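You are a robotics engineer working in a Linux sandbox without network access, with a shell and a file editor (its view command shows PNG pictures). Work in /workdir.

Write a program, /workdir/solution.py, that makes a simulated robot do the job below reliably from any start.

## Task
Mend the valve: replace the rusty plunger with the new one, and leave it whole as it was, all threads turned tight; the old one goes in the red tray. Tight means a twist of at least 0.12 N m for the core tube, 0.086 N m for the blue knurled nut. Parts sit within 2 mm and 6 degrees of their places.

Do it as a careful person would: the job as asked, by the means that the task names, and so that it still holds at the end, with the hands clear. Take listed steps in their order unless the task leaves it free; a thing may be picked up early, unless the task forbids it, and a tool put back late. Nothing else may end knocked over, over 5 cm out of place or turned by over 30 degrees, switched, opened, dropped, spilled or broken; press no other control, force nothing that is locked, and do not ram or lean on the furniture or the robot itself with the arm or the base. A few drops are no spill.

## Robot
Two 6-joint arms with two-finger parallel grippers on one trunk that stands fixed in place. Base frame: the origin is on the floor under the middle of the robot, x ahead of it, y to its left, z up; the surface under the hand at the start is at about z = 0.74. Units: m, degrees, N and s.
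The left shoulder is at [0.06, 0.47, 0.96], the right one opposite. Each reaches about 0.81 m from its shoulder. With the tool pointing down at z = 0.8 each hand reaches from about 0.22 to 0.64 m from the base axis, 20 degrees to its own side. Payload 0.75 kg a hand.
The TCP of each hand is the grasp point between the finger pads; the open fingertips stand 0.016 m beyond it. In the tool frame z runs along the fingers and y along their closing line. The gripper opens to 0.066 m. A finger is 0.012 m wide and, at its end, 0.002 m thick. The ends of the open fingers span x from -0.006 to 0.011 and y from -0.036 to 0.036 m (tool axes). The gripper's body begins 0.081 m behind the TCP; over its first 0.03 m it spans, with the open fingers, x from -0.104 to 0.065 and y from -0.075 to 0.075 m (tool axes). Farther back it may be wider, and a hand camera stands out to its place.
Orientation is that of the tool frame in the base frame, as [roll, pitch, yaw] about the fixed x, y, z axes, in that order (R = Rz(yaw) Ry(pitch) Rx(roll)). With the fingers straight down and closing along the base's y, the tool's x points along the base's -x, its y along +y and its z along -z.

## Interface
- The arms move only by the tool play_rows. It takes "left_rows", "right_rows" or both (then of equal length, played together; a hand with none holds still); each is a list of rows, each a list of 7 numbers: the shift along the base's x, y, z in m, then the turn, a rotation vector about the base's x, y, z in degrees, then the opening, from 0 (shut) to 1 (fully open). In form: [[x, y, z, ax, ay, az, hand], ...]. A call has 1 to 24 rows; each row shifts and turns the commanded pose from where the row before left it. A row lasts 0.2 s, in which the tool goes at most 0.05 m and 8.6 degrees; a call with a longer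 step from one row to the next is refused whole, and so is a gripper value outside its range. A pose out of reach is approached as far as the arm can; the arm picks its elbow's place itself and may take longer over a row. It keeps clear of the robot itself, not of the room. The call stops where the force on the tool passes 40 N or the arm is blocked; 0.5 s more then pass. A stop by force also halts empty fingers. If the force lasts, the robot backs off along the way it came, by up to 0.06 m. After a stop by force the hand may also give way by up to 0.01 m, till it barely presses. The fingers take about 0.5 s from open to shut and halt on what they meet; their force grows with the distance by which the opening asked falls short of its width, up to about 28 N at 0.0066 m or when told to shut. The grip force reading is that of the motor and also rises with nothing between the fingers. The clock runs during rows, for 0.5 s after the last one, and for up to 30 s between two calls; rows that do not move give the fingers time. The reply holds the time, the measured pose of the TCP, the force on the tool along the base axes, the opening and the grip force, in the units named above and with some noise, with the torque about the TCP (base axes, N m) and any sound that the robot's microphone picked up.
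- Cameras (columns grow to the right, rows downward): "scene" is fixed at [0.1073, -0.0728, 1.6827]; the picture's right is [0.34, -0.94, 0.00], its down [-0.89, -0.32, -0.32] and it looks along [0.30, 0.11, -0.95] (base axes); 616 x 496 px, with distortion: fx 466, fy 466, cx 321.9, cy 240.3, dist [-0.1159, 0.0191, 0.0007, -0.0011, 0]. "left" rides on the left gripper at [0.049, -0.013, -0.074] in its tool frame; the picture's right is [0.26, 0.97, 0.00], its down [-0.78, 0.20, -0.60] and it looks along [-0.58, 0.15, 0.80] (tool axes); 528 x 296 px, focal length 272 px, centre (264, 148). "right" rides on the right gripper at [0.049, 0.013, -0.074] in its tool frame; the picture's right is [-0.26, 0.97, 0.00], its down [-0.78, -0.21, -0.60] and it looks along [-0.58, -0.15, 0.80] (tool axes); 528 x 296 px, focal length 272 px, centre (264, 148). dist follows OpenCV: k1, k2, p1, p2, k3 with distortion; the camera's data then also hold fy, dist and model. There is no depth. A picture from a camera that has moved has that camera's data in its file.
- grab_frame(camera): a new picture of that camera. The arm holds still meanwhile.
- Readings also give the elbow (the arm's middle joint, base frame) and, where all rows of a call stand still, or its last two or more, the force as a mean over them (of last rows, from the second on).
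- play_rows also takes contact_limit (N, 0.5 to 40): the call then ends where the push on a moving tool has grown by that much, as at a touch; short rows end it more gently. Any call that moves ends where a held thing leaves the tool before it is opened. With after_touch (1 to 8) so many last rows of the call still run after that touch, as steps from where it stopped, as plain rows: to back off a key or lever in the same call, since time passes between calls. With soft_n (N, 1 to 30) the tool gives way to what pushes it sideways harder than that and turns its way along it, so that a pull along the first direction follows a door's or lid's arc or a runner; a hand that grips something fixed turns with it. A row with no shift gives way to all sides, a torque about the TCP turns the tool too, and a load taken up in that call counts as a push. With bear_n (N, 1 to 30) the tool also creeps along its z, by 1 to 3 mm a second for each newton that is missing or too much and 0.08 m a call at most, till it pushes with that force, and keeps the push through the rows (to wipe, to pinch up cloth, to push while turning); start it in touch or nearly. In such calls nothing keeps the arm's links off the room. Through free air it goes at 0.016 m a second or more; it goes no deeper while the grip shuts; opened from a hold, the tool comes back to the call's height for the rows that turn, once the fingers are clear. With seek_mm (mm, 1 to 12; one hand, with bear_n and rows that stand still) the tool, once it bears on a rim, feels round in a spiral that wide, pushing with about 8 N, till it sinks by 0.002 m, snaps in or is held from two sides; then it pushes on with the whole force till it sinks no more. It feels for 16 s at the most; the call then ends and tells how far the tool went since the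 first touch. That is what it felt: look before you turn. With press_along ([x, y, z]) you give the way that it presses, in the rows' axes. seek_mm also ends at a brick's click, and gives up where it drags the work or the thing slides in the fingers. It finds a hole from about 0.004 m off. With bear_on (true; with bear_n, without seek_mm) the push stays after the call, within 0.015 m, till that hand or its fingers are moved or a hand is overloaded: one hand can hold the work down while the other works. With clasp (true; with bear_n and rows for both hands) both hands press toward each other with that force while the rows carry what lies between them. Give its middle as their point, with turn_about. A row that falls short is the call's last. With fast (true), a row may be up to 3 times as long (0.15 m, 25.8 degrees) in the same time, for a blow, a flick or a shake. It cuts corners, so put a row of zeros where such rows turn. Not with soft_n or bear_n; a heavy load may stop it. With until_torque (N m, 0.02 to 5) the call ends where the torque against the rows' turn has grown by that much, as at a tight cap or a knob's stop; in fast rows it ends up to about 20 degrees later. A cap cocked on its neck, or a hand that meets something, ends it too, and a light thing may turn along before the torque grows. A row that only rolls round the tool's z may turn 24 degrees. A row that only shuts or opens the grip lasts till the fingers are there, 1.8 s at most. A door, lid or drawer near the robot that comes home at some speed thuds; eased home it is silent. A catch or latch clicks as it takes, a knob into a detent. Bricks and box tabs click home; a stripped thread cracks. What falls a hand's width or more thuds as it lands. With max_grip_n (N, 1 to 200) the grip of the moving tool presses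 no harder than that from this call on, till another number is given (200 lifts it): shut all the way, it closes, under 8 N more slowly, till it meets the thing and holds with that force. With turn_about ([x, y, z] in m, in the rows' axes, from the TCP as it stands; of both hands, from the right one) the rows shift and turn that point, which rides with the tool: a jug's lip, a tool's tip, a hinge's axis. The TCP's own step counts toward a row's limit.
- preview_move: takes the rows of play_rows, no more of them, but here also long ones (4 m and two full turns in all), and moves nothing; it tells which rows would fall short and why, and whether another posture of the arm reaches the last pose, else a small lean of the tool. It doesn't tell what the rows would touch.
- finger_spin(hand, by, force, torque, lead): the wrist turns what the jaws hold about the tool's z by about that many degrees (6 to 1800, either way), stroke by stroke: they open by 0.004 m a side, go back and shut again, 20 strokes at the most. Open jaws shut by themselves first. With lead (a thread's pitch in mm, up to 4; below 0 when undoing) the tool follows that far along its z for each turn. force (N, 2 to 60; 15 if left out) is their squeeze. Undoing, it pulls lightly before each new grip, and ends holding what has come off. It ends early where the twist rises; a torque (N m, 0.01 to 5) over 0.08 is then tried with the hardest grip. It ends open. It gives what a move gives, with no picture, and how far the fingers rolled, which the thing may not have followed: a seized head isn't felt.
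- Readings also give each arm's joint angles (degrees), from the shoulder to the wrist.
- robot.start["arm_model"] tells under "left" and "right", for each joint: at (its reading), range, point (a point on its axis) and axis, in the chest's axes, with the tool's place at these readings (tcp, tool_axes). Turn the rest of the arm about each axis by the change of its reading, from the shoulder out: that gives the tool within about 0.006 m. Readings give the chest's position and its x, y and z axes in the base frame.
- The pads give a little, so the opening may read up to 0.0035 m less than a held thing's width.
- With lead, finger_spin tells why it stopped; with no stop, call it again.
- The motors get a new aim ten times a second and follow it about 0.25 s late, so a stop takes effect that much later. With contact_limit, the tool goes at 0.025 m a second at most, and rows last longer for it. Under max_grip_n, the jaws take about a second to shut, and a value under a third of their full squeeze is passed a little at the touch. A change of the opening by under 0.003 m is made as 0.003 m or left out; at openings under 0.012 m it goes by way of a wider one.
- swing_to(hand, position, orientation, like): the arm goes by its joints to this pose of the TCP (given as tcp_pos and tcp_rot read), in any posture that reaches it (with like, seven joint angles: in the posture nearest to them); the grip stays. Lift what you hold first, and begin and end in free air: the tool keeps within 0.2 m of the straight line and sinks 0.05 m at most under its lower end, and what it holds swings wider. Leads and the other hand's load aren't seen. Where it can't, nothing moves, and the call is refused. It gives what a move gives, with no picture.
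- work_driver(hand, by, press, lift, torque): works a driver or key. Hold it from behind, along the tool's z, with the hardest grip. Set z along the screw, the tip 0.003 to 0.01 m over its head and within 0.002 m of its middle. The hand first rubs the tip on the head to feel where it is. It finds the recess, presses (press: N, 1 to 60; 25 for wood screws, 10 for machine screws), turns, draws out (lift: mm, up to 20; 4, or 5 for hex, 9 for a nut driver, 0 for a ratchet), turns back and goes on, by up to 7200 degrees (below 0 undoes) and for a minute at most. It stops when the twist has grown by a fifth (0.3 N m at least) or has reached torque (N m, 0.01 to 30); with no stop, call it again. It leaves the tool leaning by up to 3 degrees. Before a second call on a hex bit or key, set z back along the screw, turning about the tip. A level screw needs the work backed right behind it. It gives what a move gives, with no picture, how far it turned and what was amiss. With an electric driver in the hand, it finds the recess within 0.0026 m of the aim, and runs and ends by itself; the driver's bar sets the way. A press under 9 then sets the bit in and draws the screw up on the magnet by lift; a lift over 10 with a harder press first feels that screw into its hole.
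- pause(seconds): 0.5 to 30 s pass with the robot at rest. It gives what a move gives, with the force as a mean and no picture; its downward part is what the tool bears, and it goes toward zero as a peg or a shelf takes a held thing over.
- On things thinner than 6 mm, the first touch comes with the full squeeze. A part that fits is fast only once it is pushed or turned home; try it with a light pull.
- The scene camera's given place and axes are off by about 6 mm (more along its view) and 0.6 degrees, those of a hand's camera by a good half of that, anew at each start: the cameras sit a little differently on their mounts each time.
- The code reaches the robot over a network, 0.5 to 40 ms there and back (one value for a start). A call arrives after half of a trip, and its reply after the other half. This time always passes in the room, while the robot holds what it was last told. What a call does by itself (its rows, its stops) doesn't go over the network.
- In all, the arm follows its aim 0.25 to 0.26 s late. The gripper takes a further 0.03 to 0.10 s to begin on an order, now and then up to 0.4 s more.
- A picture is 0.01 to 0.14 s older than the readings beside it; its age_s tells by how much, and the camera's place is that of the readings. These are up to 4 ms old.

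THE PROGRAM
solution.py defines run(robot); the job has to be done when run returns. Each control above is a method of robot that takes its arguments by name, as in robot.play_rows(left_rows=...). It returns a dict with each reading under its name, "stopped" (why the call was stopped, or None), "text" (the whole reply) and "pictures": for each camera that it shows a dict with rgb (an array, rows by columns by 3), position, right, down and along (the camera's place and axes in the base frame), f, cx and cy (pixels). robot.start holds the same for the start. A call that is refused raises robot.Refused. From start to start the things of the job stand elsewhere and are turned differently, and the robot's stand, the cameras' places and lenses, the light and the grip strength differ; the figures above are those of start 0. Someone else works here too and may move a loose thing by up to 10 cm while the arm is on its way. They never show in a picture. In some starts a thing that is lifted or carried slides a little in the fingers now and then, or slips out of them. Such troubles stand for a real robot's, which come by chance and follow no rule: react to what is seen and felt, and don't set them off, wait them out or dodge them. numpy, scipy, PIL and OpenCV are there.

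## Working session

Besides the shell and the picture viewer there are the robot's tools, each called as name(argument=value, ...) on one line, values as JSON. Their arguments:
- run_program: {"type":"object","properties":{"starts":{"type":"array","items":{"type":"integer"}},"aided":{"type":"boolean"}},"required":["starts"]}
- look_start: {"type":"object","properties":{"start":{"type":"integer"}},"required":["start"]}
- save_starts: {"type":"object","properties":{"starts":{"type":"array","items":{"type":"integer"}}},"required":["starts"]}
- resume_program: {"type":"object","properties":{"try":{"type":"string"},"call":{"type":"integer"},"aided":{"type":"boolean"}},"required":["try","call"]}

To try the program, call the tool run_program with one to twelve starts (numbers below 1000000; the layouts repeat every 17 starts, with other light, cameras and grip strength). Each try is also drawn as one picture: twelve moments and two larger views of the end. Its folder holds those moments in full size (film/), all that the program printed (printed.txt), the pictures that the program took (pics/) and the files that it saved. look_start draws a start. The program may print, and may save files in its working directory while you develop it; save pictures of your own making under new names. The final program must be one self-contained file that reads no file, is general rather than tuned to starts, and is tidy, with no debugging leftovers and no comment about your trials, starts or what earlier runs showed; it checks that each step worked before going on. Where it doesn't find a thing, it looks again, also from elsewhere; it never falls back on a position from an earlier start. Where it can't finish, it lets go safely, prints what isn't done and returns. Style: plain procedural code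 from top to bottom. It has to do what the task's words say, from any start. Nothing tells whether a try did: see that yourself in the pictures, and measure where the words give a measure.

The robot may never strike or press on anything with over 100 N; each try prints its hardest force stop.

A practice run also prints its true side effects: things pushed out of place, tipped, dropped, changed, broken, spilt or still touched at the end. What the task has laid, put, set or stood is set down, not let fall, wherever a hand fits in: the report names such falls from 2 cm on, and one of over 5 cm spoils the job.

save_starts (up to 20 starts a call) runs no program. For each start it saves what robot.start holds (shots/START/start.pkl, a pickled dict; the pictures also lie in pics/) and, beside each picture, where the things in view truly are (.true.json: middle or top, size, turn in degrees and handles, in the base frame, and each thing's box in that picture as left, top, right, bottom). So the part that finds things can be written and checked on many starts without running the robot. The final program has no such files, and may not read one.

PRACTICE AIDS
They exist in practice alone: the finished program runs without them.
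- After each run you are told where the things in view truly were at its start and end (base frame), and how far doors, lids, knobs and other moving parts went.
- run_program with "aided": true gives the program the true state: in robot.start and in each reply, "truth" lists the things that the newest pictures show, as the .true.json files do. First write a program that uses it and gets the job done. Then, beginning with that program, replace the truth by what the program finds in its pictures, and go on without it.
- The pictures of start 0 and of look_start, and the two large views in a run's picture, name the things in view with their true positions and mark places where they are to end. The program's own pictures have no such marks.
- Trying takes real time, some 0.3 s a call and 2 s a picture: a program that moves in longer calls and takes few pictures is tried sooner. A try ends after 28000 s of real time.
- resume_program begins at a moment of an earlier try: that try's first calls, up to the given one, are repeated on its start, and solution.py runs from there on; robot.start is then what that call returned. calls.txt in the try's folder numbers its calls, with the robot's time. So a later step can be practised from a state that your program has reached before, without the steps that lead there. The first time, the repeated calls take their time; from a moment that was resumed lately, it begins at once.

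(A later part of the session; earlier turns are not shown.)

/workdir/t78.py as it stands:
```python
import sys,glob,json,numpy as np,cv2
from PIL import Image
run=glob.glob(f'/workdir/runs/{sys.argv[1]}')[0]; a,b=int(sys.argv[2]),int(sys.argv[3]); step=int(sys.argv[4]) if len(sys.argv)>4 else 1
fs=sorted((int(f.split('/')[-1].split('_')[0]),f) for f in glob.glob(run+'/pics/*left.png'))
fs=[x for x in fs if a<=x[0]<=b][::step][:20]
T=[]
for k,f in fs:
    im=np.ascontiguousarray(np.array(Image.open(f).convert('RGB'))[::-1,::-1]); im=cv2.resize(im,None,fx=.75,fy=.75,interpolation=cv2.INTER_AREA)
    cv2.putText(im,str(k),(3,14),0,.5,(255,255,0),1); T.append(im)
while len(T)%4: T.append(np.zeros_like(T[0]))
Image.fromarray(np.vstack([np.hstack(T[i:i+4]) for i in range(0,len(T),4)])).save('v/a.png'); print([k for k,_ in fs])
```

View /workdir/v/b.png

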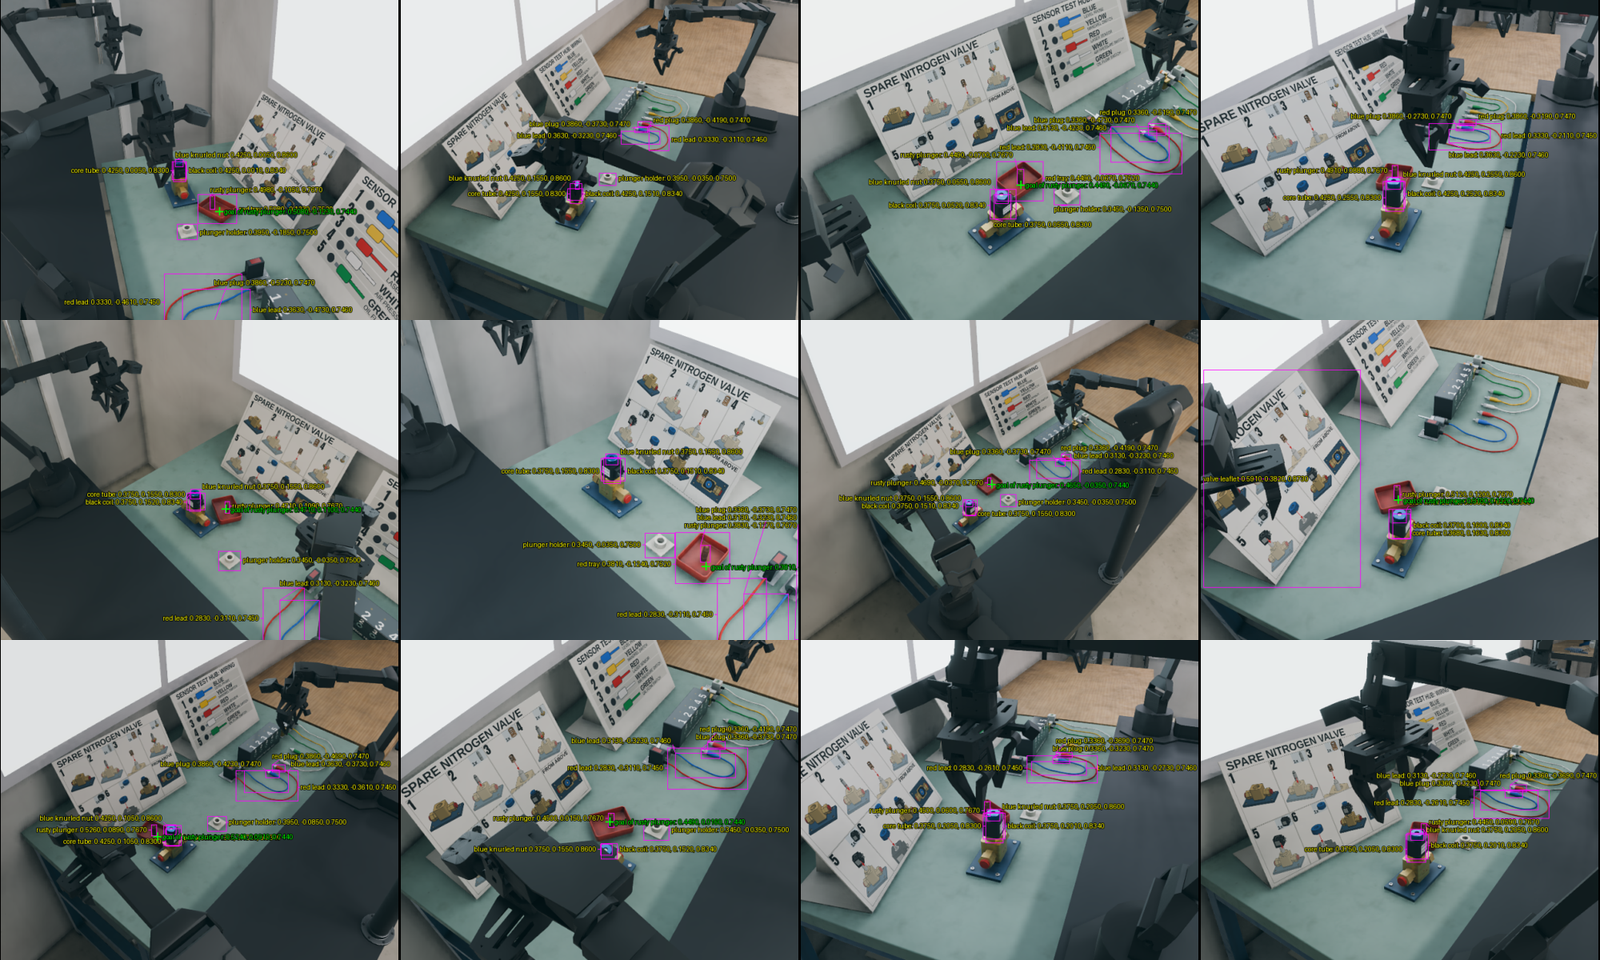

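View /workdir/runs/068_start400/film.png

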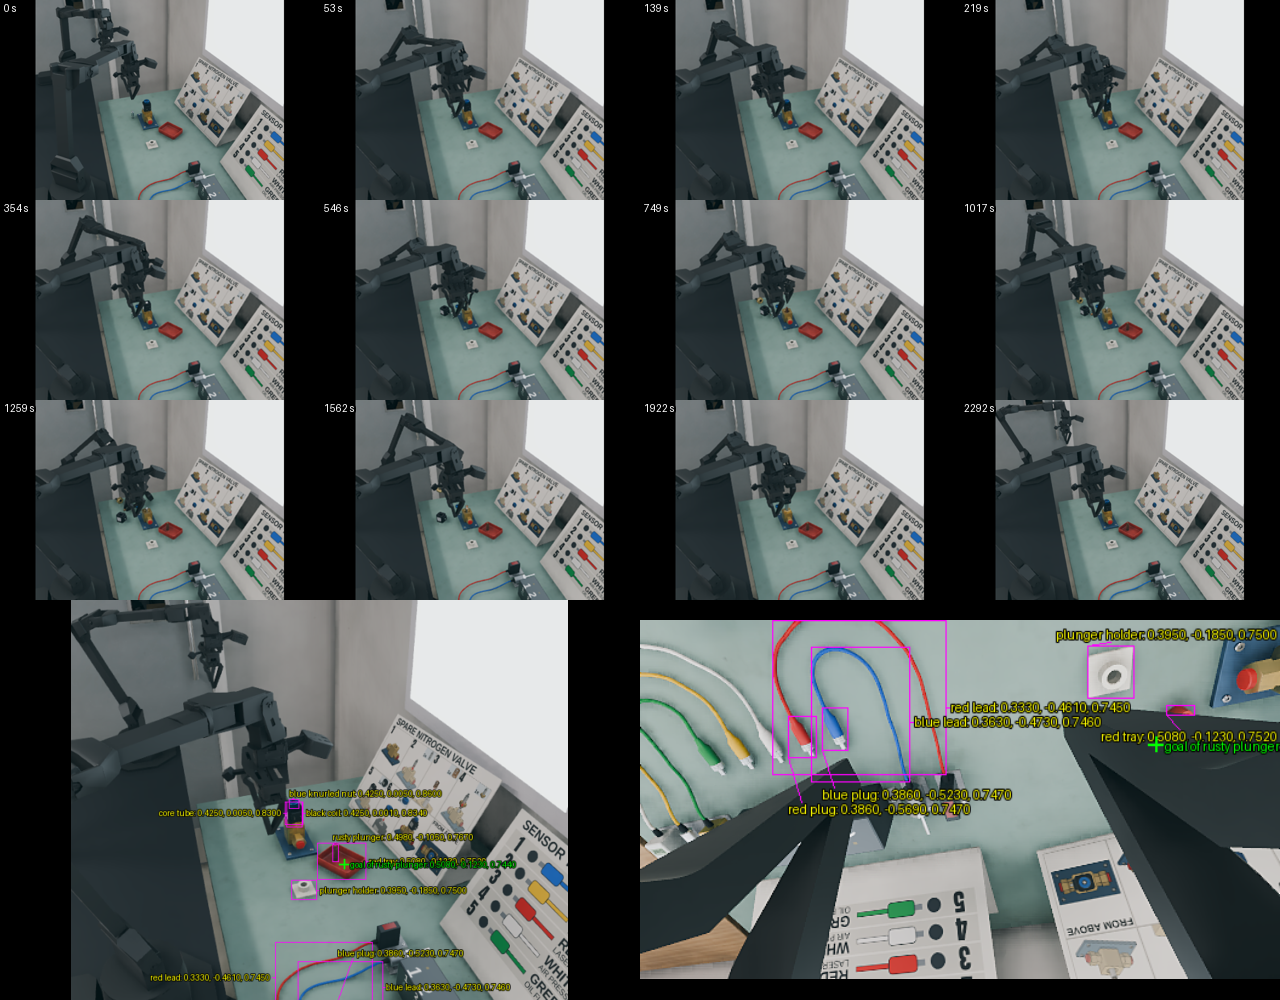

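View /workdir/runs/068_start405/film.png

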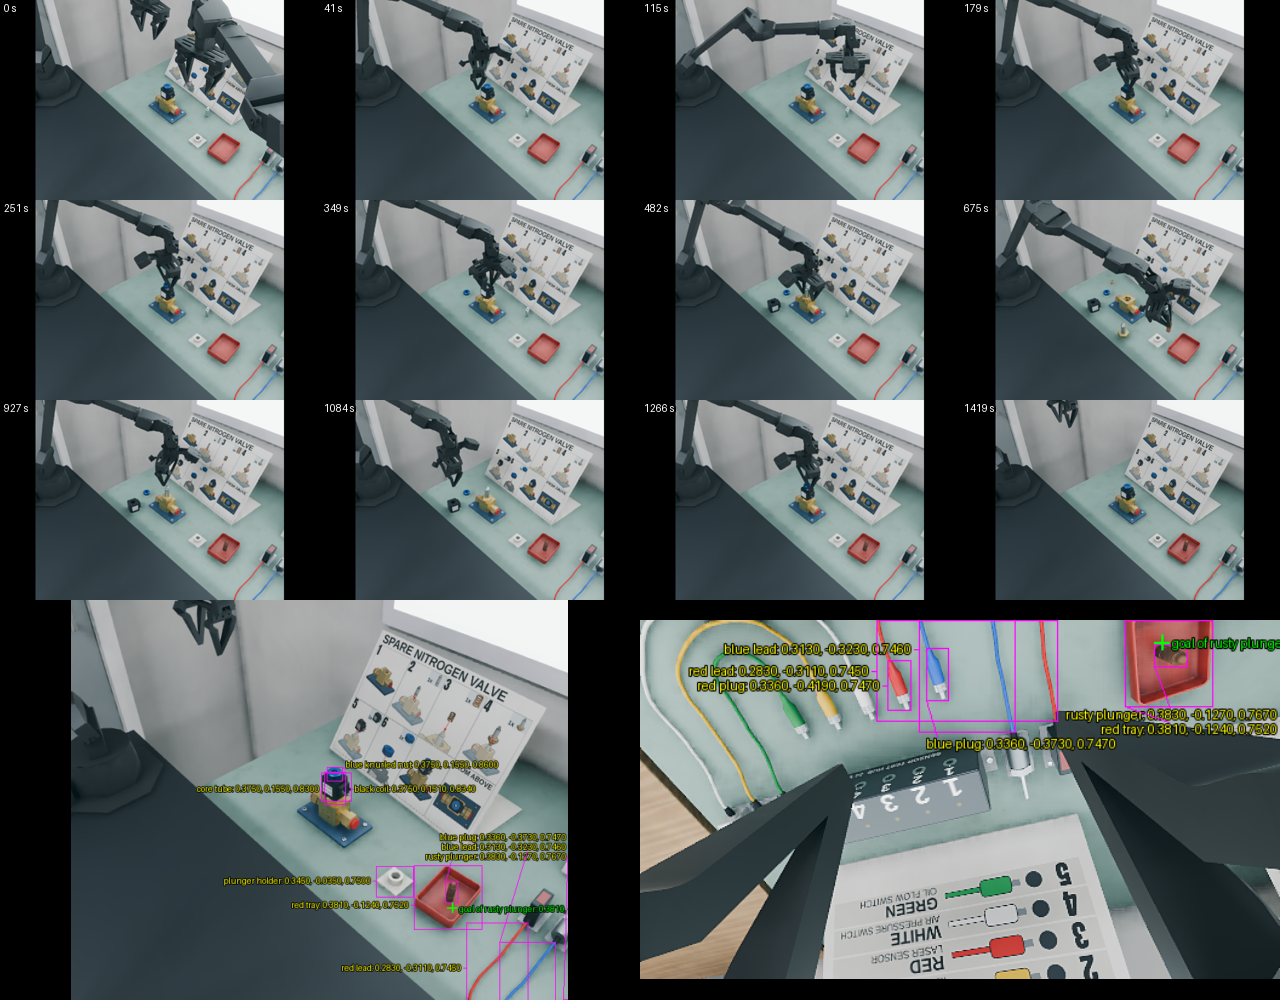

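```bash
cd /workdir; for s in 400 407; do echo == $s; grep -n -i "left the tool" runs/068_start$s/calls.txt | cut -c1-160; grep -n "finger_spin" runs/068_start$s/calls.txt | cut -c1-120 | head -30; ls runs/068_start$s/pics | grep left.png | sed 's/_left.png//' | sort -n | tr '\n' ' '; echo; done; head -5 runs/068_start400/calls.txt
```

```text
== 400
000 004 008 011 015 019 024 029 033 039 043 047 050 054 058 063 068 073 088 097 113 130 154 166 189 203 214 217 220 223 228 232 237 242 248 281 284 290 319 343 361 374 389 404 446 449 452 456 460 463 466 471 477 481 486 489 492 498 501 504 508 511 515 518 522 526 530 537 559 577 584 589 603 605 640 644 649 667 684 692 696 700 704 709 723 745 753 757 761 765 770 786 807 814 818 822 827 832 845 847 872 876 881 900 917 925 929 933 937 942 959 981 988 991 994 997 1002 1021 1023 1075 1090 1137 1182 1209 1213 1216 1221 1236 1238 1281 1284 1287 1292 1306 1308 1331 1354 1373 1397 1417 1446 1472 1517 1533 1536 
== 407
000 004 007 011 015 018 023 028 032 038 041 044 048 052 055 062 067 072 088 096 104 112 126 134 144 158 182 190 195 234 256 280 291 300 312 341 359 367 370 375 393 422 428 456 459 463 467 470 473 476 481 484 487 491 494 497 501 506 520 549 557 563 579 599 607 610 613 617 622 640 642 669 672 676 679 682 685 690 694 698 702 707 720 722 742 745 748 753 774 776 840 853 894 934 952 955 960 979 981 1022 1025 1028 1033 1047 1049 1067 1081 1093 1112 1129 1149 1199 1217 1220 
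1 2.2 s play_rows
2 5.6 s play_rows
3 5.6 s grab_frame
4 9.8 s play_rows
5 10.7 s play_rows
```

```bash
cd /workdir; python t78.py 068_start400 822 1025; cp v/a.png v/c.png; python t78.py 068_start407 660 780
```

```text
[822, 827, 832, 845, 847, 872, 876, 881, 900, 917, 925, 929, 933, 937, 942, 959, 981, 988, 991, 994]
[669, 672, 676, 679, 682, 685, 690, 694, 698, 702, 707, 720, 722, 742, 745, 748, 753, 774, 776]
```

View /workdir/v/c.png

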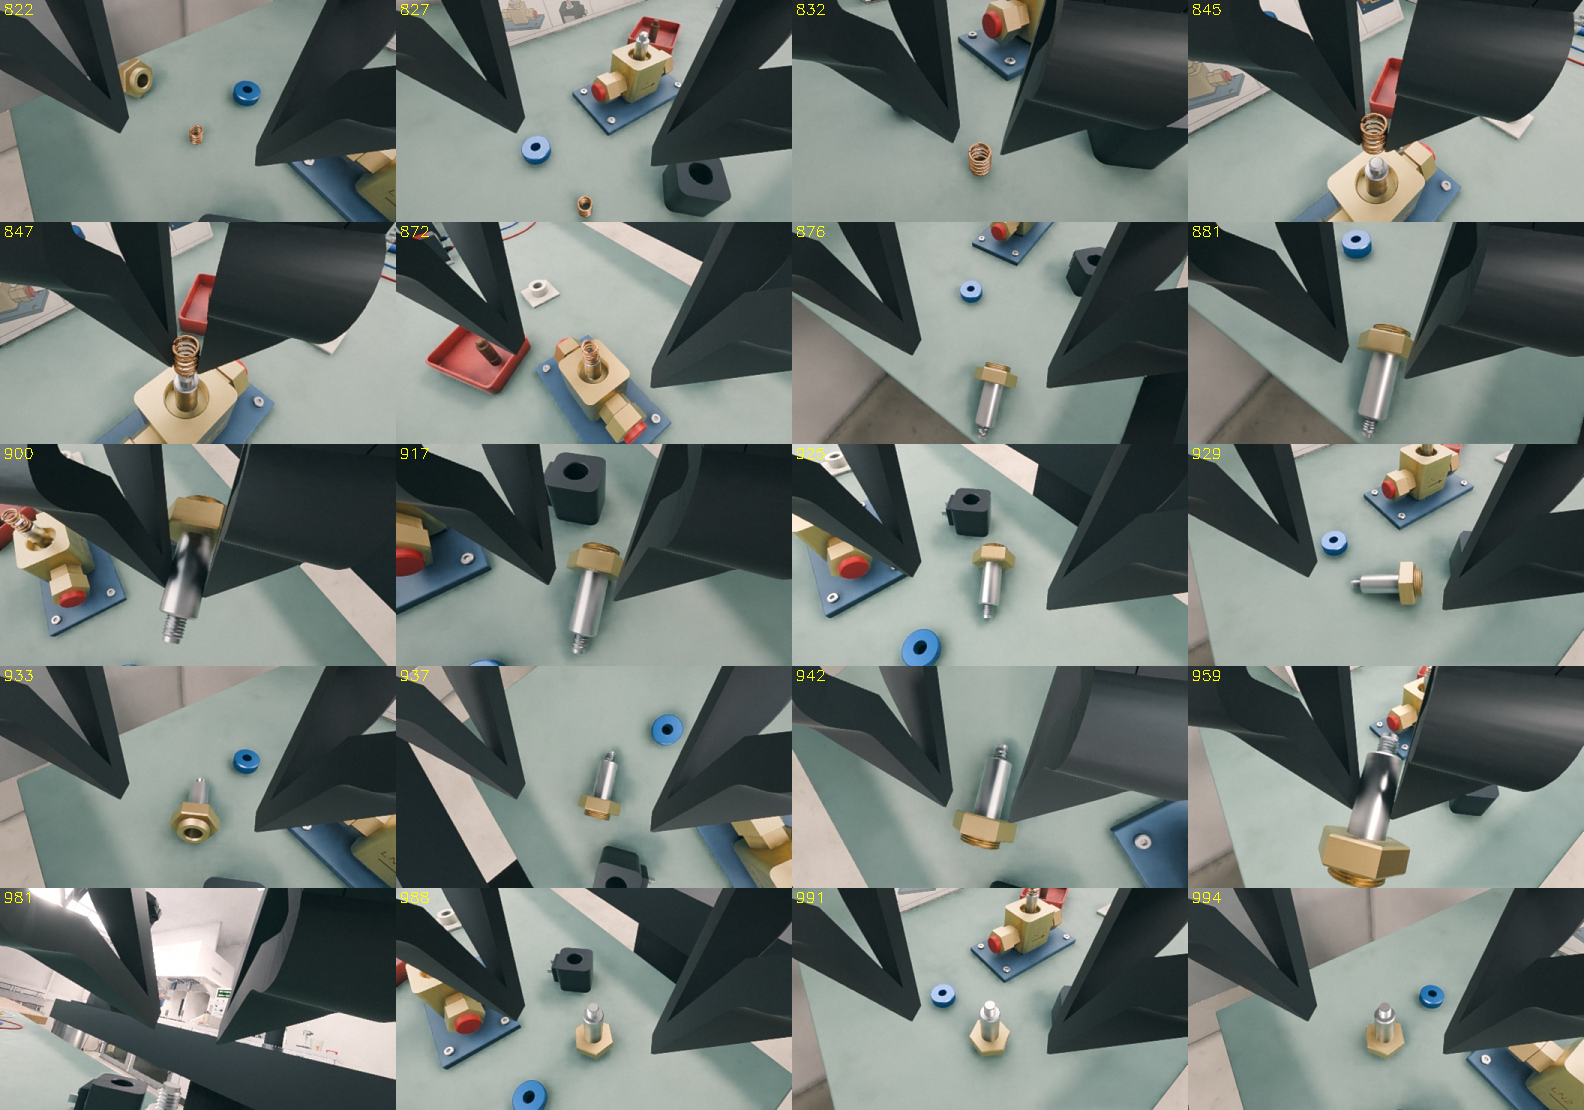

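View /workdir/v/a.png

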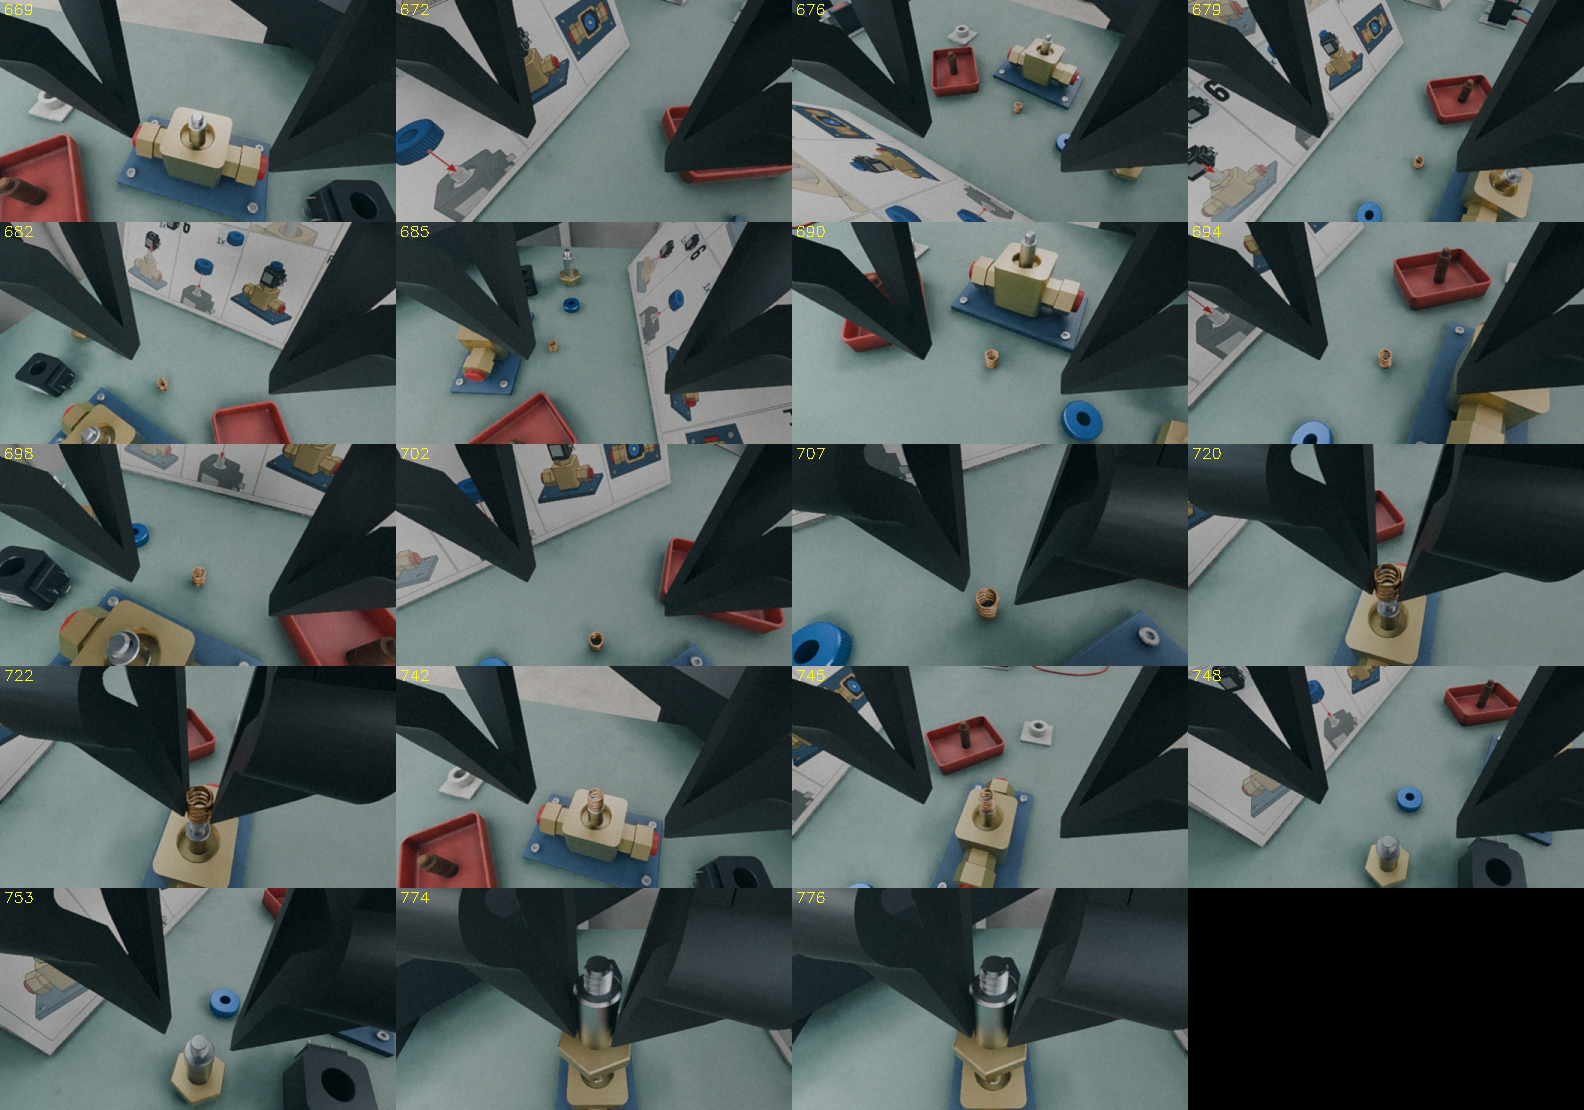

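run_program(starts=[412,413,414,415,416,417,418,419,420,421,422,423])

```text
start 412: the program ran to its end; ended at 1450 s after 1068 calls; force stops 0; side effects: none; picture: runs/069_start412/film.png
truly, at the start (base frame, m): new plunger middle [0.396, 0.104, 0.763], turned -76.0 degrees; black coil middle [0.425, 0.201, 0.834], turned -90.0 degrees; core tube middle [0.425, 0.205, 0.83], turned -90.0 degrees; blue knurled nut middle [0.425, 0.205, 0.86], turned -90.0 degrees; reject tray top [0.515, 0.015, 0.744], turned -90.0 degrees; plunger holder middle [0.395, 0.015, 0.75], turned -90.0 degrees; red tray middle [0.515, 0.015, 0.752], turned -90.0 degrees; red lead middle [0.333, -0.261, 0.745]; blue lead middle [0.363, -0.273, 0.746]; blue plug middle [0.386, -0.323, 0.747], turned -90.0 degrees
truly, at the end (base frame, m): black coil middle [0.425, 0.202, 0.834], turned -90.0 degrees; core tube middle [0.425, 0.205, 0.83], turned 30.0 degrees; blue knurled nut middle [0.425, 0.205, 0.86], turned -47.0 degrees; rusty plunger middle [0.516, 0.016, 0.767], turned -120.0 degrees; reject tray top [0.515, 0.015, 0.744], turned -90.0 degrees; red lead middle [0.333, -0.261, 0.745]; blue plug middle [0.386, -0.323, 0.747], turned -90.0 degrees; blue lead middle [0.363, -0.273, 0.746]; red plug middle [0.386, -0.369, 0.747], turned -90.0 degrees
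The valve is mended.

start 413: the program ran to its end; ended at 1459 s after 1081 calls; force stops 0; side effects: none; picture: runs/069_start413/film.png
truly, at the start (base frame, m): new plunger middle [0.349, 0.132, 0.771], turned 75.0 degrees; black coil middle [0.37, 0.16, 0.834], turned -45.0 degrees; core tube middle [0.368, 0.163, 0.83], turned -45.0 degrees; blue knurled nut middle [0.368, 0.163, 0.86], turned -45.0 degrees; reject tray top [0.53, 0.074, 0.744], turned 128.0 degrees; valve leaflet middle [0.558, 0.387, 0.873], turned -31.0 degrees; plunger holder middle [0.481, 0.007, 0.75], turned -45.0 degrees; red tray middle [0.53, 0.074, 0.752], turned 128.0 degrees
truly, at the end (base frame, m): black coil middle [0.37, 0.16, 0.834], turned -45.0 degrees; core tube middle [0.368, 0.163, 0.83], turned 75.0 degrees; blue knurled nut middle [0.368, 0.163, 0.86], turned -20.0 degrees; rusty plunger middle [0.531, 0.073, 0.767], turned -44.0 degrees; reject tray top [0.53, 0.074, 0.744], turned 128.0 degrees; valve leaflet middle [0.558, 0.387, 0.873], turned -31.0 degrees
The valve is mended.

start 414: the program ran to its end; ended at 1509 s after 1082 calls; force stops 0; side effects: none; picture: runs/069_start414/film.png
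truly, at the start (base frame, m): new plunger middle [0.328, -0.07, 0.763], turned 57.0 degrees; black coil middle [0.425, 0.101, 0.834], turned -90.0 degrees; core tube middle [0.425, 0.105, 0.83], turned -90.0 degrees; blue knurled nut middle [0.425, 0.105, 0.86], turned -90.0 degrees; reject tray top [0.5, -0.051, 0.744], turned 78.0 degrees; plunger holder middle [0.395, -0.085, 0.75], turned -90.0 degrees; red tray middle [0.5, -0.051, 0.752], turned 78.0 degrees; red lead middle [0.333, -0.361, 0.745]; blue lead middle [0.363, -0.373, 0.746]; blue plug middle [0.386, -0.423, 0.747], turned -90.0 degrees
truly, at the end (base frame, m): black coil middle [0.425, 0.101, 0.834], turned -89.0 degrees; core tube middle [0.425, 0.105, 0.83], turned 19.0 degrees; blue knurled nut middle [0.425, 0.105, 0.86], turned -57.0 degrees; red lead middle [0.333, -0.361, 0.745]; blue lead middle [0.363, -0.373, 0.746]; blue plug middle [0.386, -0.423, 0.747], turned -90.0 degrees; red plug middle [0.386, -0.469, 0.747], turned -90.0 degrees; plunger holder middle [0.395, -0.085, 0.75], turned -90.0 degrees
Setback: the spring is not where it was
The valve is mended.

start 415: the program ran to its end; ended at 1517 s after 1098 calls; force stops 0; side effects: none; picture: runs/069_start415/film.png
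truly, at the start (base frame, m): black coil middle [0.375, 0.051, 0.834], turned -90.0 degrees; core tube middle [0.375, 0.055, 0.83], turned -90.0 degrees; blue knurled nut middle [0.375, 0.055, 0.86], turned -90.0 degrees; reject tray top [0.459, -0.047, 0.744], turned 59.0 degrees; plunger holder middle [0.345, -0.135, 0.75], turned -90.0 degrees; red tray middle [0.459, -0.047, 0.752], turned 59.0 degrees; valve leaflet middle [0.697, -0.052, 0.873], turned -92.0 degrees; red lead middle [0.283, -0.411, 0.745]; blue lead middle [0.313, -0.423, 0.746]
truly, at the end (base frame, m): black coil middle [0.375, 0.051, 0.834], turned -89.0 degrees; core tube middle [0.375, 0.055, 0.83], turned 10.0 degrees; blue knurled nut middle [0.375, 0.055, 0.86], turned -36.0 degrees; rusty plunger middle [0.458, -0.048, 0.767], turned -91.0 degrees; reject tray top [0.459, -0.047, 0.744], turned 59.0 degrees; red lead middle [0.283, -0.411, 0.745]; blue lead middle [0.313, -0.423, 0.746]; blue plug middle [0.336, -0.473, 0.747], turned -90.0 degrees; red plug middle [0.336, -0.519, 0.747], turned -90.0 degrees; plunger holder middle [0.345, -0.135, 0.75], turned -90.0 degrees
The valve is mended.

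start 416: the program ran to its end; ended at 1358 s after 1005 calls; force stops 0; side effects: none; picture: runs/069_start416/film.png
truly, at the start (base frame, m): new plunger middle [0.434, 0.077, 0.763], turned 122.0 degrees; black coil middle [0.375, 0.151, 0.834], turned -90.0 degrees; core tube middle [0.375, 0.155, 0.83], turned -90.0 degrees; blue knurled nut middle [0.375, 0.155, 0.86], turned -90.0 degrees; reject tray top [0.465, -0.035, 0.744], turned -90.0 degrees; plunger holder middle [0.345, -0.035, 0.75], turned -90.0 degrees; red tray middle [0.465, -0.035, 0.752], turned -90.0 degrees; red lead middle [0.283, -0.311, 0.745]; blue lead middle [0.313, -0.323, 0.746]; valve leaflet middle [0.707, 0.204, 0.873], turned -89.0 degrees
truly, at the end (base frame, m): black coil middle [0.375, 0.151, 0.834], turned -90.0 degrees; core tube middle [0.375, 0.155, 0.83], turned 34.0 degrees; blue knurled nut middle [0.375, 0.155, 0.86], turned -26.0 degrees; rusty plunger middle [0.469, -0.037, 0.767], turned -121.0 degrees; reject tray top [0.465, -0.035, 0.744], turned -90.0 degrees; blue lead middle [0.313, -0.323, 0.746]; blue plug middle [0.336, -0.373, 0.747], turned -90.0 degrees; red lead middle [0.283, -0.311, 0.745]; red plug middle [0.336, -0.419, 0.747], turned -90.0 degrees; plunger holder middle [0.345, -0.035, 0.75], turned -90.0 degrees
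The valve is mended.

start 417: the program ran to its end; ended at 1570 s after 1179 calls; force stops 0; side effects: none; picture: runs/069_start417/film.png
truly, at the start (base frame, m): new plunger middle [0.358, 0.055, 0.763], turned -42.0 degrees; black coil middle [0.425, 0.001, 0.834], turned -90.0 degrees; core tube middle [0.425, 0.005, 0.83], turned -90.0 degrees; blue knurled nut middle [0.425, 0.005, 0.86], turned -90.0 degrees; reject tray top [0.508, -0.123, 0.744], turned 121.0 degrees; plunger holder middle [0.395, -0.185, 0.75], turned -90.0 degrees; red tray middle [0.508, -0.123, 0.752], turned 121.0 degrees
truly, at the end (base frame, m): black coil middle [0.425, 0.001, 0.834], turned -88.0 degrees; core tube middle [0.425, 0.005, 0.83], turned -118.0 degrees; blue knurled nut middle [0.425, 0.005, 0.86], turned -155.0 degrees; rusty plunger middle [0.497, -0.105, 0.767], turned -98.0 degrees; reject tray top [0.508, -0.123, 0.744], turned 121.0 degrees; red lead middle [0.333, -0.461, 0.745]; blue lead middle [0.363, -0.473, 0.746]; plunger holder middle [0.395, -0.185, 0.75], turned -90.0 degrees; blue plug middle [0.386, -0.523, 0.747], turned -90.0 degrees; red plug middle [0.386, -0.569, 0.747], turned -90.0 degrees; red tray middle [0.508, -0.123, 0.752], turned 121.0 degrees
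The valve is mended.

start 418: the program ran to its end; ended at 1429 s after 1040 calls; force stops 0; side effects: none; picture: runs/069_start418/film.png
truly, at the start (base frame, m): new plunger middle [0.277, 0.113, 0.763], turned 133.0 degrees; black coil middle [0.425, 0.151, 0.834], turned -90.0 degrees; core tube middle [0.425, 0.155, 0.83], turned -90.0 degrees; blue knurled nut middle [0.425, 0.155, 0.86], turned -90.0 degrees; reject tray top [0.504, 0.019, 0.744], turned -129.0 degrees; plunger holder middle [0.395, -0.035, 0.75], turned -90.0 degrees; red tray middle [0.504, 0.019, 0.752], turned -129.0 degrees; red lead middle [0.333, -0.311, 0.745]; blue lead middle [0.363, -0.323, 0.746]; blue plug middle [0.386, -0.373, 0.747], turned -90.0 degrees; valve leaflet middle [0.739, 0.078, 0.873], turned -87.0 degrees; red plug middle [0.386, -0.419, 0.747], turned -90.0 degrees
truly, at the end (base frame, m): black coil middle [0.425, 0.151, 0.834], turned -89.0 degrees; core tube middle [0.425, 0.155, 0.83], turned 30.0 degrees; blue knurled nut middle [0.425, 0.155, 0.86], turned -68.0 degrees; rusty plunger middle [0.504, 0.018, 0.767], turned -89.0 degrees; red lead middle [0.333, -0.311, 0.745]; blue lead middle [0.363, -0.323, 0.746]; blue plug middle [0.386, -0.373, 0.747], turned -90.0 degrees; red plug middle [0.386, -0.419, 0.747], turned -90.0 degrees; plunger holder middle [0.395, -0.035, 0.75], turned -90.0 degrees
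The valve is mended.

start 419: the program ran to its end; ended at 1434 s after 1032 calls; force stops 0; side effects: none; picture: runs/069_start419/film.png
truly, at the start (base frame, m): new plunger middle [0.456, 0.086, 0.763], turned -62.0 degrees; black coil middle [0.375, 0.051, 0.834], turned -90.0 degrees; core tube middle [0.375, 0.055, 0.83], turned -90.0 degrees; blue knurled nut middle [0.375, 0.055, 0.86], turned -90.0 degrees; reject tray top [0.449, -0.067, 0.744], turned 91.0 degrees; plunger holder middle [0.345, -0.135, 0.75], turned -90.0 degrees; red tray middle [0.449, -0.067, 0.752], turned 91.0 degrees
truly, at the end (base frame, m): black coil middle [0.375, 0.051, 0.834], turned -88.0 degrees; core tube middle [0.375, 0.055, 0.83], turned 13.0 degrees; blue knurled nut middle [0.375, 0.055, 0.86], turned -61.0 degrees; rusty plunger middle [0.449, -0.069, 0.767], turned -49.0 degrees; reject tray top [0.449, -0.067, 0.744], turned 91.0 degrees; red lead middle [0.283, -0.411, 0.745]; blue lead middle [0.313, -0.423, 0.746]; blue plug middle [0.336, -0.473, 0.747], turned -90.0 degrees; red plug middle [0.336, -0.519, 0.747], turned -90.0 degrees; plunger holder middle [0.345, -0.135, 0.75], turned -90.0 degrees; red tray middle [0.449, -0.067, 0.752], turned 91.0 degrees
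The valve is mended.

start 420: the program ran to its end; ended at 1495 s after 1102 calls; force stops 0; side effects: none; picture: runs/069_start420/film.png
truly, at the start (base frame, m): new plunger middle [0.358, 0.293, 0.747], turned -89.0 degrees; black coil middle [0.425, 0.251, 0.834], turned -90.0 degrees; core tube middle [0.425, 0.255, 0.83], turned -90.0 degrees; blue knurled nut middle [0.425, 0.255, 0.86], turned -90.0 degrees; reject tray top [0.491, 0.087, 0.744], turned 96.0 degrees; blue plug middle [0.386, -0.273, 0.747], turned -90.0 degrees; blue lead middle [0.363, -0.223, 0.746]; red lead middle [0.333, -0.211, 0.745]; wiring chart middle [0.734, -0.345, 0.873], turned -90.0 degrees
truly, at the end (base frame, m): black coil middle [0.425, 0.251, 0.834], turned -90.0 degrees; core tube middle [0.425, 0.255, 0.83], turned 29.0 degrees; blue knurled nut middle [0.425, 0.255, 0.86], turned -53.0 degrees; rusty plunger middle [0.492, 0.086, 0.767], turned -29.0 degrees; reject tray top [0.491, 0.087, 0.744], turned 96.0 degrees; red plug middle [0.386, -0.319, 0.747], turned -90.0 degrees; blue plug middle [0.386, -0.273, 0.747], turned -90.0 degrees; blue lead middle [0.363, -0.223, 0.746]; red lead middle [0.333, -0.211, 0.745]
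The valve is mended.

start 421: the program ran to its end; ended at 1393 s after 1039 calls; force stops 0; side effects: none; picture: runs/069_start421/film.png
truly, at the start (base frame, m): new plunger middle [0.365, 0.025, 0.763], turned 104.0 degrees; black coil middle [0.375, 0.151, 0.834], turned -90.0 degrees; core tube middle [0.375, 0.155, 0.83], turned -90.0 degrees; blue knurled nut middle [0.375, 0.155, 0.86], turned -90.0 degrees; reject tray top [0.471, 0.11, 0.744], turned 64.0 degrees; plunger holder middle [0.345, -0.035, 0.75], turned -90.0 degrees; red tray middle [0.471, 0.11, 0.752], turned 64.0 degrees; red lead middle [0.283, -0.311, 0.745]; blue lead middle [0.313, -0.323, 0.746]; valve leaflet middle [0.705, 0.075, 0.873], turned -91.0 degrees; blue plug middle [0.336, -0.373, 0.747], turned -90.0 degrees
truly, at the end (base frame, m): black coil middle [0.375, 0.151, 0.834], turned -90.0 degrees; core tube middle [0.375, 0.155, 0.83], turned 12.0 degrees; blue knurled nut middle [0.375, 0.155, 0.86], turned -31.0 degrees; rusty plunger middle [0.474, 0.106, 0.767], turned -89.0 degrees; reject tray top [0.471, 0.11, 0.744], turned 64.0 degrees; blue lead middle [0.313, -0.323, 0.746]; red lead middle [0.283, -0.311, 0.745]; blue plug middle [0.336, -0.373, 0.747], turned -90.0 degrees; red plug middle [0.336, -0.419, 0.747], turned -90.0 degrees; plunger holder middle [0.345, -0.035, 0.75], turned -90.0 degrees
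The valve is mended.

start 422: the program ran to its end; ended at 1576 s after 1093 calls; force stops 0; side effects: none; picture: runs/069_start422/film.png
truly, at the start (base frame, m): new plunger middle [0.465, 0.023, 0.763], turned -151.0 degrees; black coil middle [0.375, 0.151, 0.834], turned -90.0 degrees; core tube middle [0.375, 0.155, 0.83], turned -90.0 degrees; blue knurled nut middle [0.375, 0.155, 0.86], turned -90.0 degrees; reject tray top [0.381, -0.124, 0.744], turned -176.0 degrees; plunger holder middle [0.345, -0.035, 0.75], turned -90.0 degrees; red tray middle [0.381, -0.124, 0.752], turned -176.0 degrees; valve leaflet middle [0.611, 0.123, 0.873], turned -96.0 degrees; red lead middle [0.283, -0.311, 0.745]; blue lead middle [0.313, -0.323, 0.746]
truly, at the end (base frame, m): black coil middle [0.375, 0.151, 0.834], turned -89.0 degrees; core tube middle [0.375, 0.155, 0.83], turned 28.0 degrees; blue knurled nut middle [0.375, 0.155, 0.86], turned -88.0 degrees; rusty plunger middle [0.383, -0.125, 0.767], turned -148.0 degrees; reject tray top [0.381, -0.124, 0.744], turned -176.0 degrees; blue lead middle [0.313, -0.323, 0.746]; red lead middle [0.283, -0.311, 0.745]; blue plug middle [0.336, -0.373, 0.747], turned -90.0 degrees; red plug middle [0.336, -0.419, 0.747], turned -90.0 degrees; red tray middle [0.381, -0.124, 0.752], turned -176.0 degrees; plunger holder middle [0.345, -0.035, 0.75], turned -90.0 degrees
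Setback: the hand can't get at the new plunger
The valve is mended.

start 423: the program ran to its end; ended at 1675 s after 1151 calls; force stops 0; side effects: none; picture: runs/069_start423/film.png
truly, at the start (base frame, m): new plunger middle [0.283, -0.073, 0.763], turned 60.0 degrees; black coil middle [0.375, 0.151, 0.834], turned -90.0 degrees; core tube middle [0.375, 0.155, 0.83], turned -90.0 degrees; blue knurled nut middle [0.375, 0.155, 0.86], turned -90.0 degrees; reject tray top [0.465, -0.035, 0.744], turned -90.0 degrees; plunger holder middle [0.345, -0.035, 0.75], turned -90.0 degrees; red tray middle [0.465, -0.035, 0.752], turned -90.0 degrees; red lead middle [0.283, -0.311, 0.745]; blue lead middle [0.313, -0.323, 0.746]; blue plug middle [0.336, -0.373, 0.747], turned -90.0 degrees; valve leaflet middle [0.675, 0.101, 0.873], turned -77.0 degrees; red plug middle [0.336, -0.419, 0.747], turned -90.0 degrees
truly, at the end (base frame, m): black coil middle [0.375, 0.151, 0.834], turned -89.0 degrees; core tube middle [0.375, 0.155, 0.83], turned -125.0 degrees; blue knurled nut middle [0.375, 0.155, 0.86], turned -27.0 degrees; rusty plunger middle [0.468, -0.039, 0.767], turned -124.0 degrees; reject tray top [0.465, -0.035, 0.744], turned -90.0 degrees; blue lead middle [0.313, -0.323, 0.746]; red lead middle [0.283, -0.311, 0.745]; blue plug middle [0.336, -0.373, 0.747], turned -90.0 degrees; red plug middle [0.336, -0.419, 0.747], turned -90.0 degrees; plunger holder middle [0.345, -0.035, 0.75], turned -90.0 degrees
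Setback: stopped in row 22 (left hand): the held thing left the tool; the commanded pose is now the measured one
Setback: stopped in row 8 (left hand): the held thing left the tool; the commanded pose is now the measured one
The valve is mended.
```

```bash
cd /workdir; for s in 414 422 423; do echo == $s; ls runs/069_start$s/pics | grep left.png | sed 's/_left.png//' | sort -n | tr '\n' ' '; echo; done; python - <<'E'
from PIL import Image
o=Image.new('RGB',(1600,960))
for k,s in enumerate(range(412,424)):
    im=Image.open(f'runs/069_start{s}/film.png').convert('RGB')
    c=im.crop((70,600,570,1000)).resize((400,320),Image.LANCZOS)
    o.paste(c,((k%4)*400,(k//4)*320))
o.save('v/b.png')
E
python t78.py 069_start414 470 720
```

```text
== 414
000 003 007 010 014 018 023 028 032 038 042 046 049 053 057 063 068 073 088 105 116 125 136 156 170 187 211 219 224 264 289 311 322 338 349 379 398 405 410 428 448 456 479 511 519 525 539 541 565 568 572 577 582 585 588 590 596 601 605 609 614 629 631 653 656 662 680 682 740 754 792 833 851 854 859 874 876 911 914 919 943 946 951 965 967 979 995 1010 1024 1038 1062 1117 1136 1139 
== 422
000 004 007 011 015 018 025 030 035 042 046 050 053 057 061 067 072 077 093 111 121 130 141 150 165 182 205 213 219 256 278 302 312 324 338 366 384 391 397 417 439 447 469 490 497 500 503 506 512 516 520 524 528 532 538 543 559 561 591 594 599 613 615 632 662 665 668 673 693 695 756 775 814 853 870 875 880 900 902 945 949 953 958 971 973 989 1004 1018 1032 1046 1066 1120 1147 1150 
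== 423
000 004 007 011 015 018 023 028 032 038 042 045 049 053 056 062 067 072 089 099 113 128 139 148 167 184 208 215 221 261 283 307 316 328 342 378 381 384 387 392 396 400 406 411 427 447 455 475 497 504 509 524 526 552 555 560 573 575 598 601 606 623 644 649 653 657 663 668 689 692 696 699 703 707 711 716 720 725 745 747 807 824 855 898 914 917 920 926 942 944 1001 1004 1007 1012 1028 1030 1047 1064 1078 1098 1113 1136 1183 1205 1208 
[479, 511, 519, 525, 539, 541, 565, 568, 572, 577, 582, 585, 588, 590, 596, 601, 605, 609, 614, 629]
```

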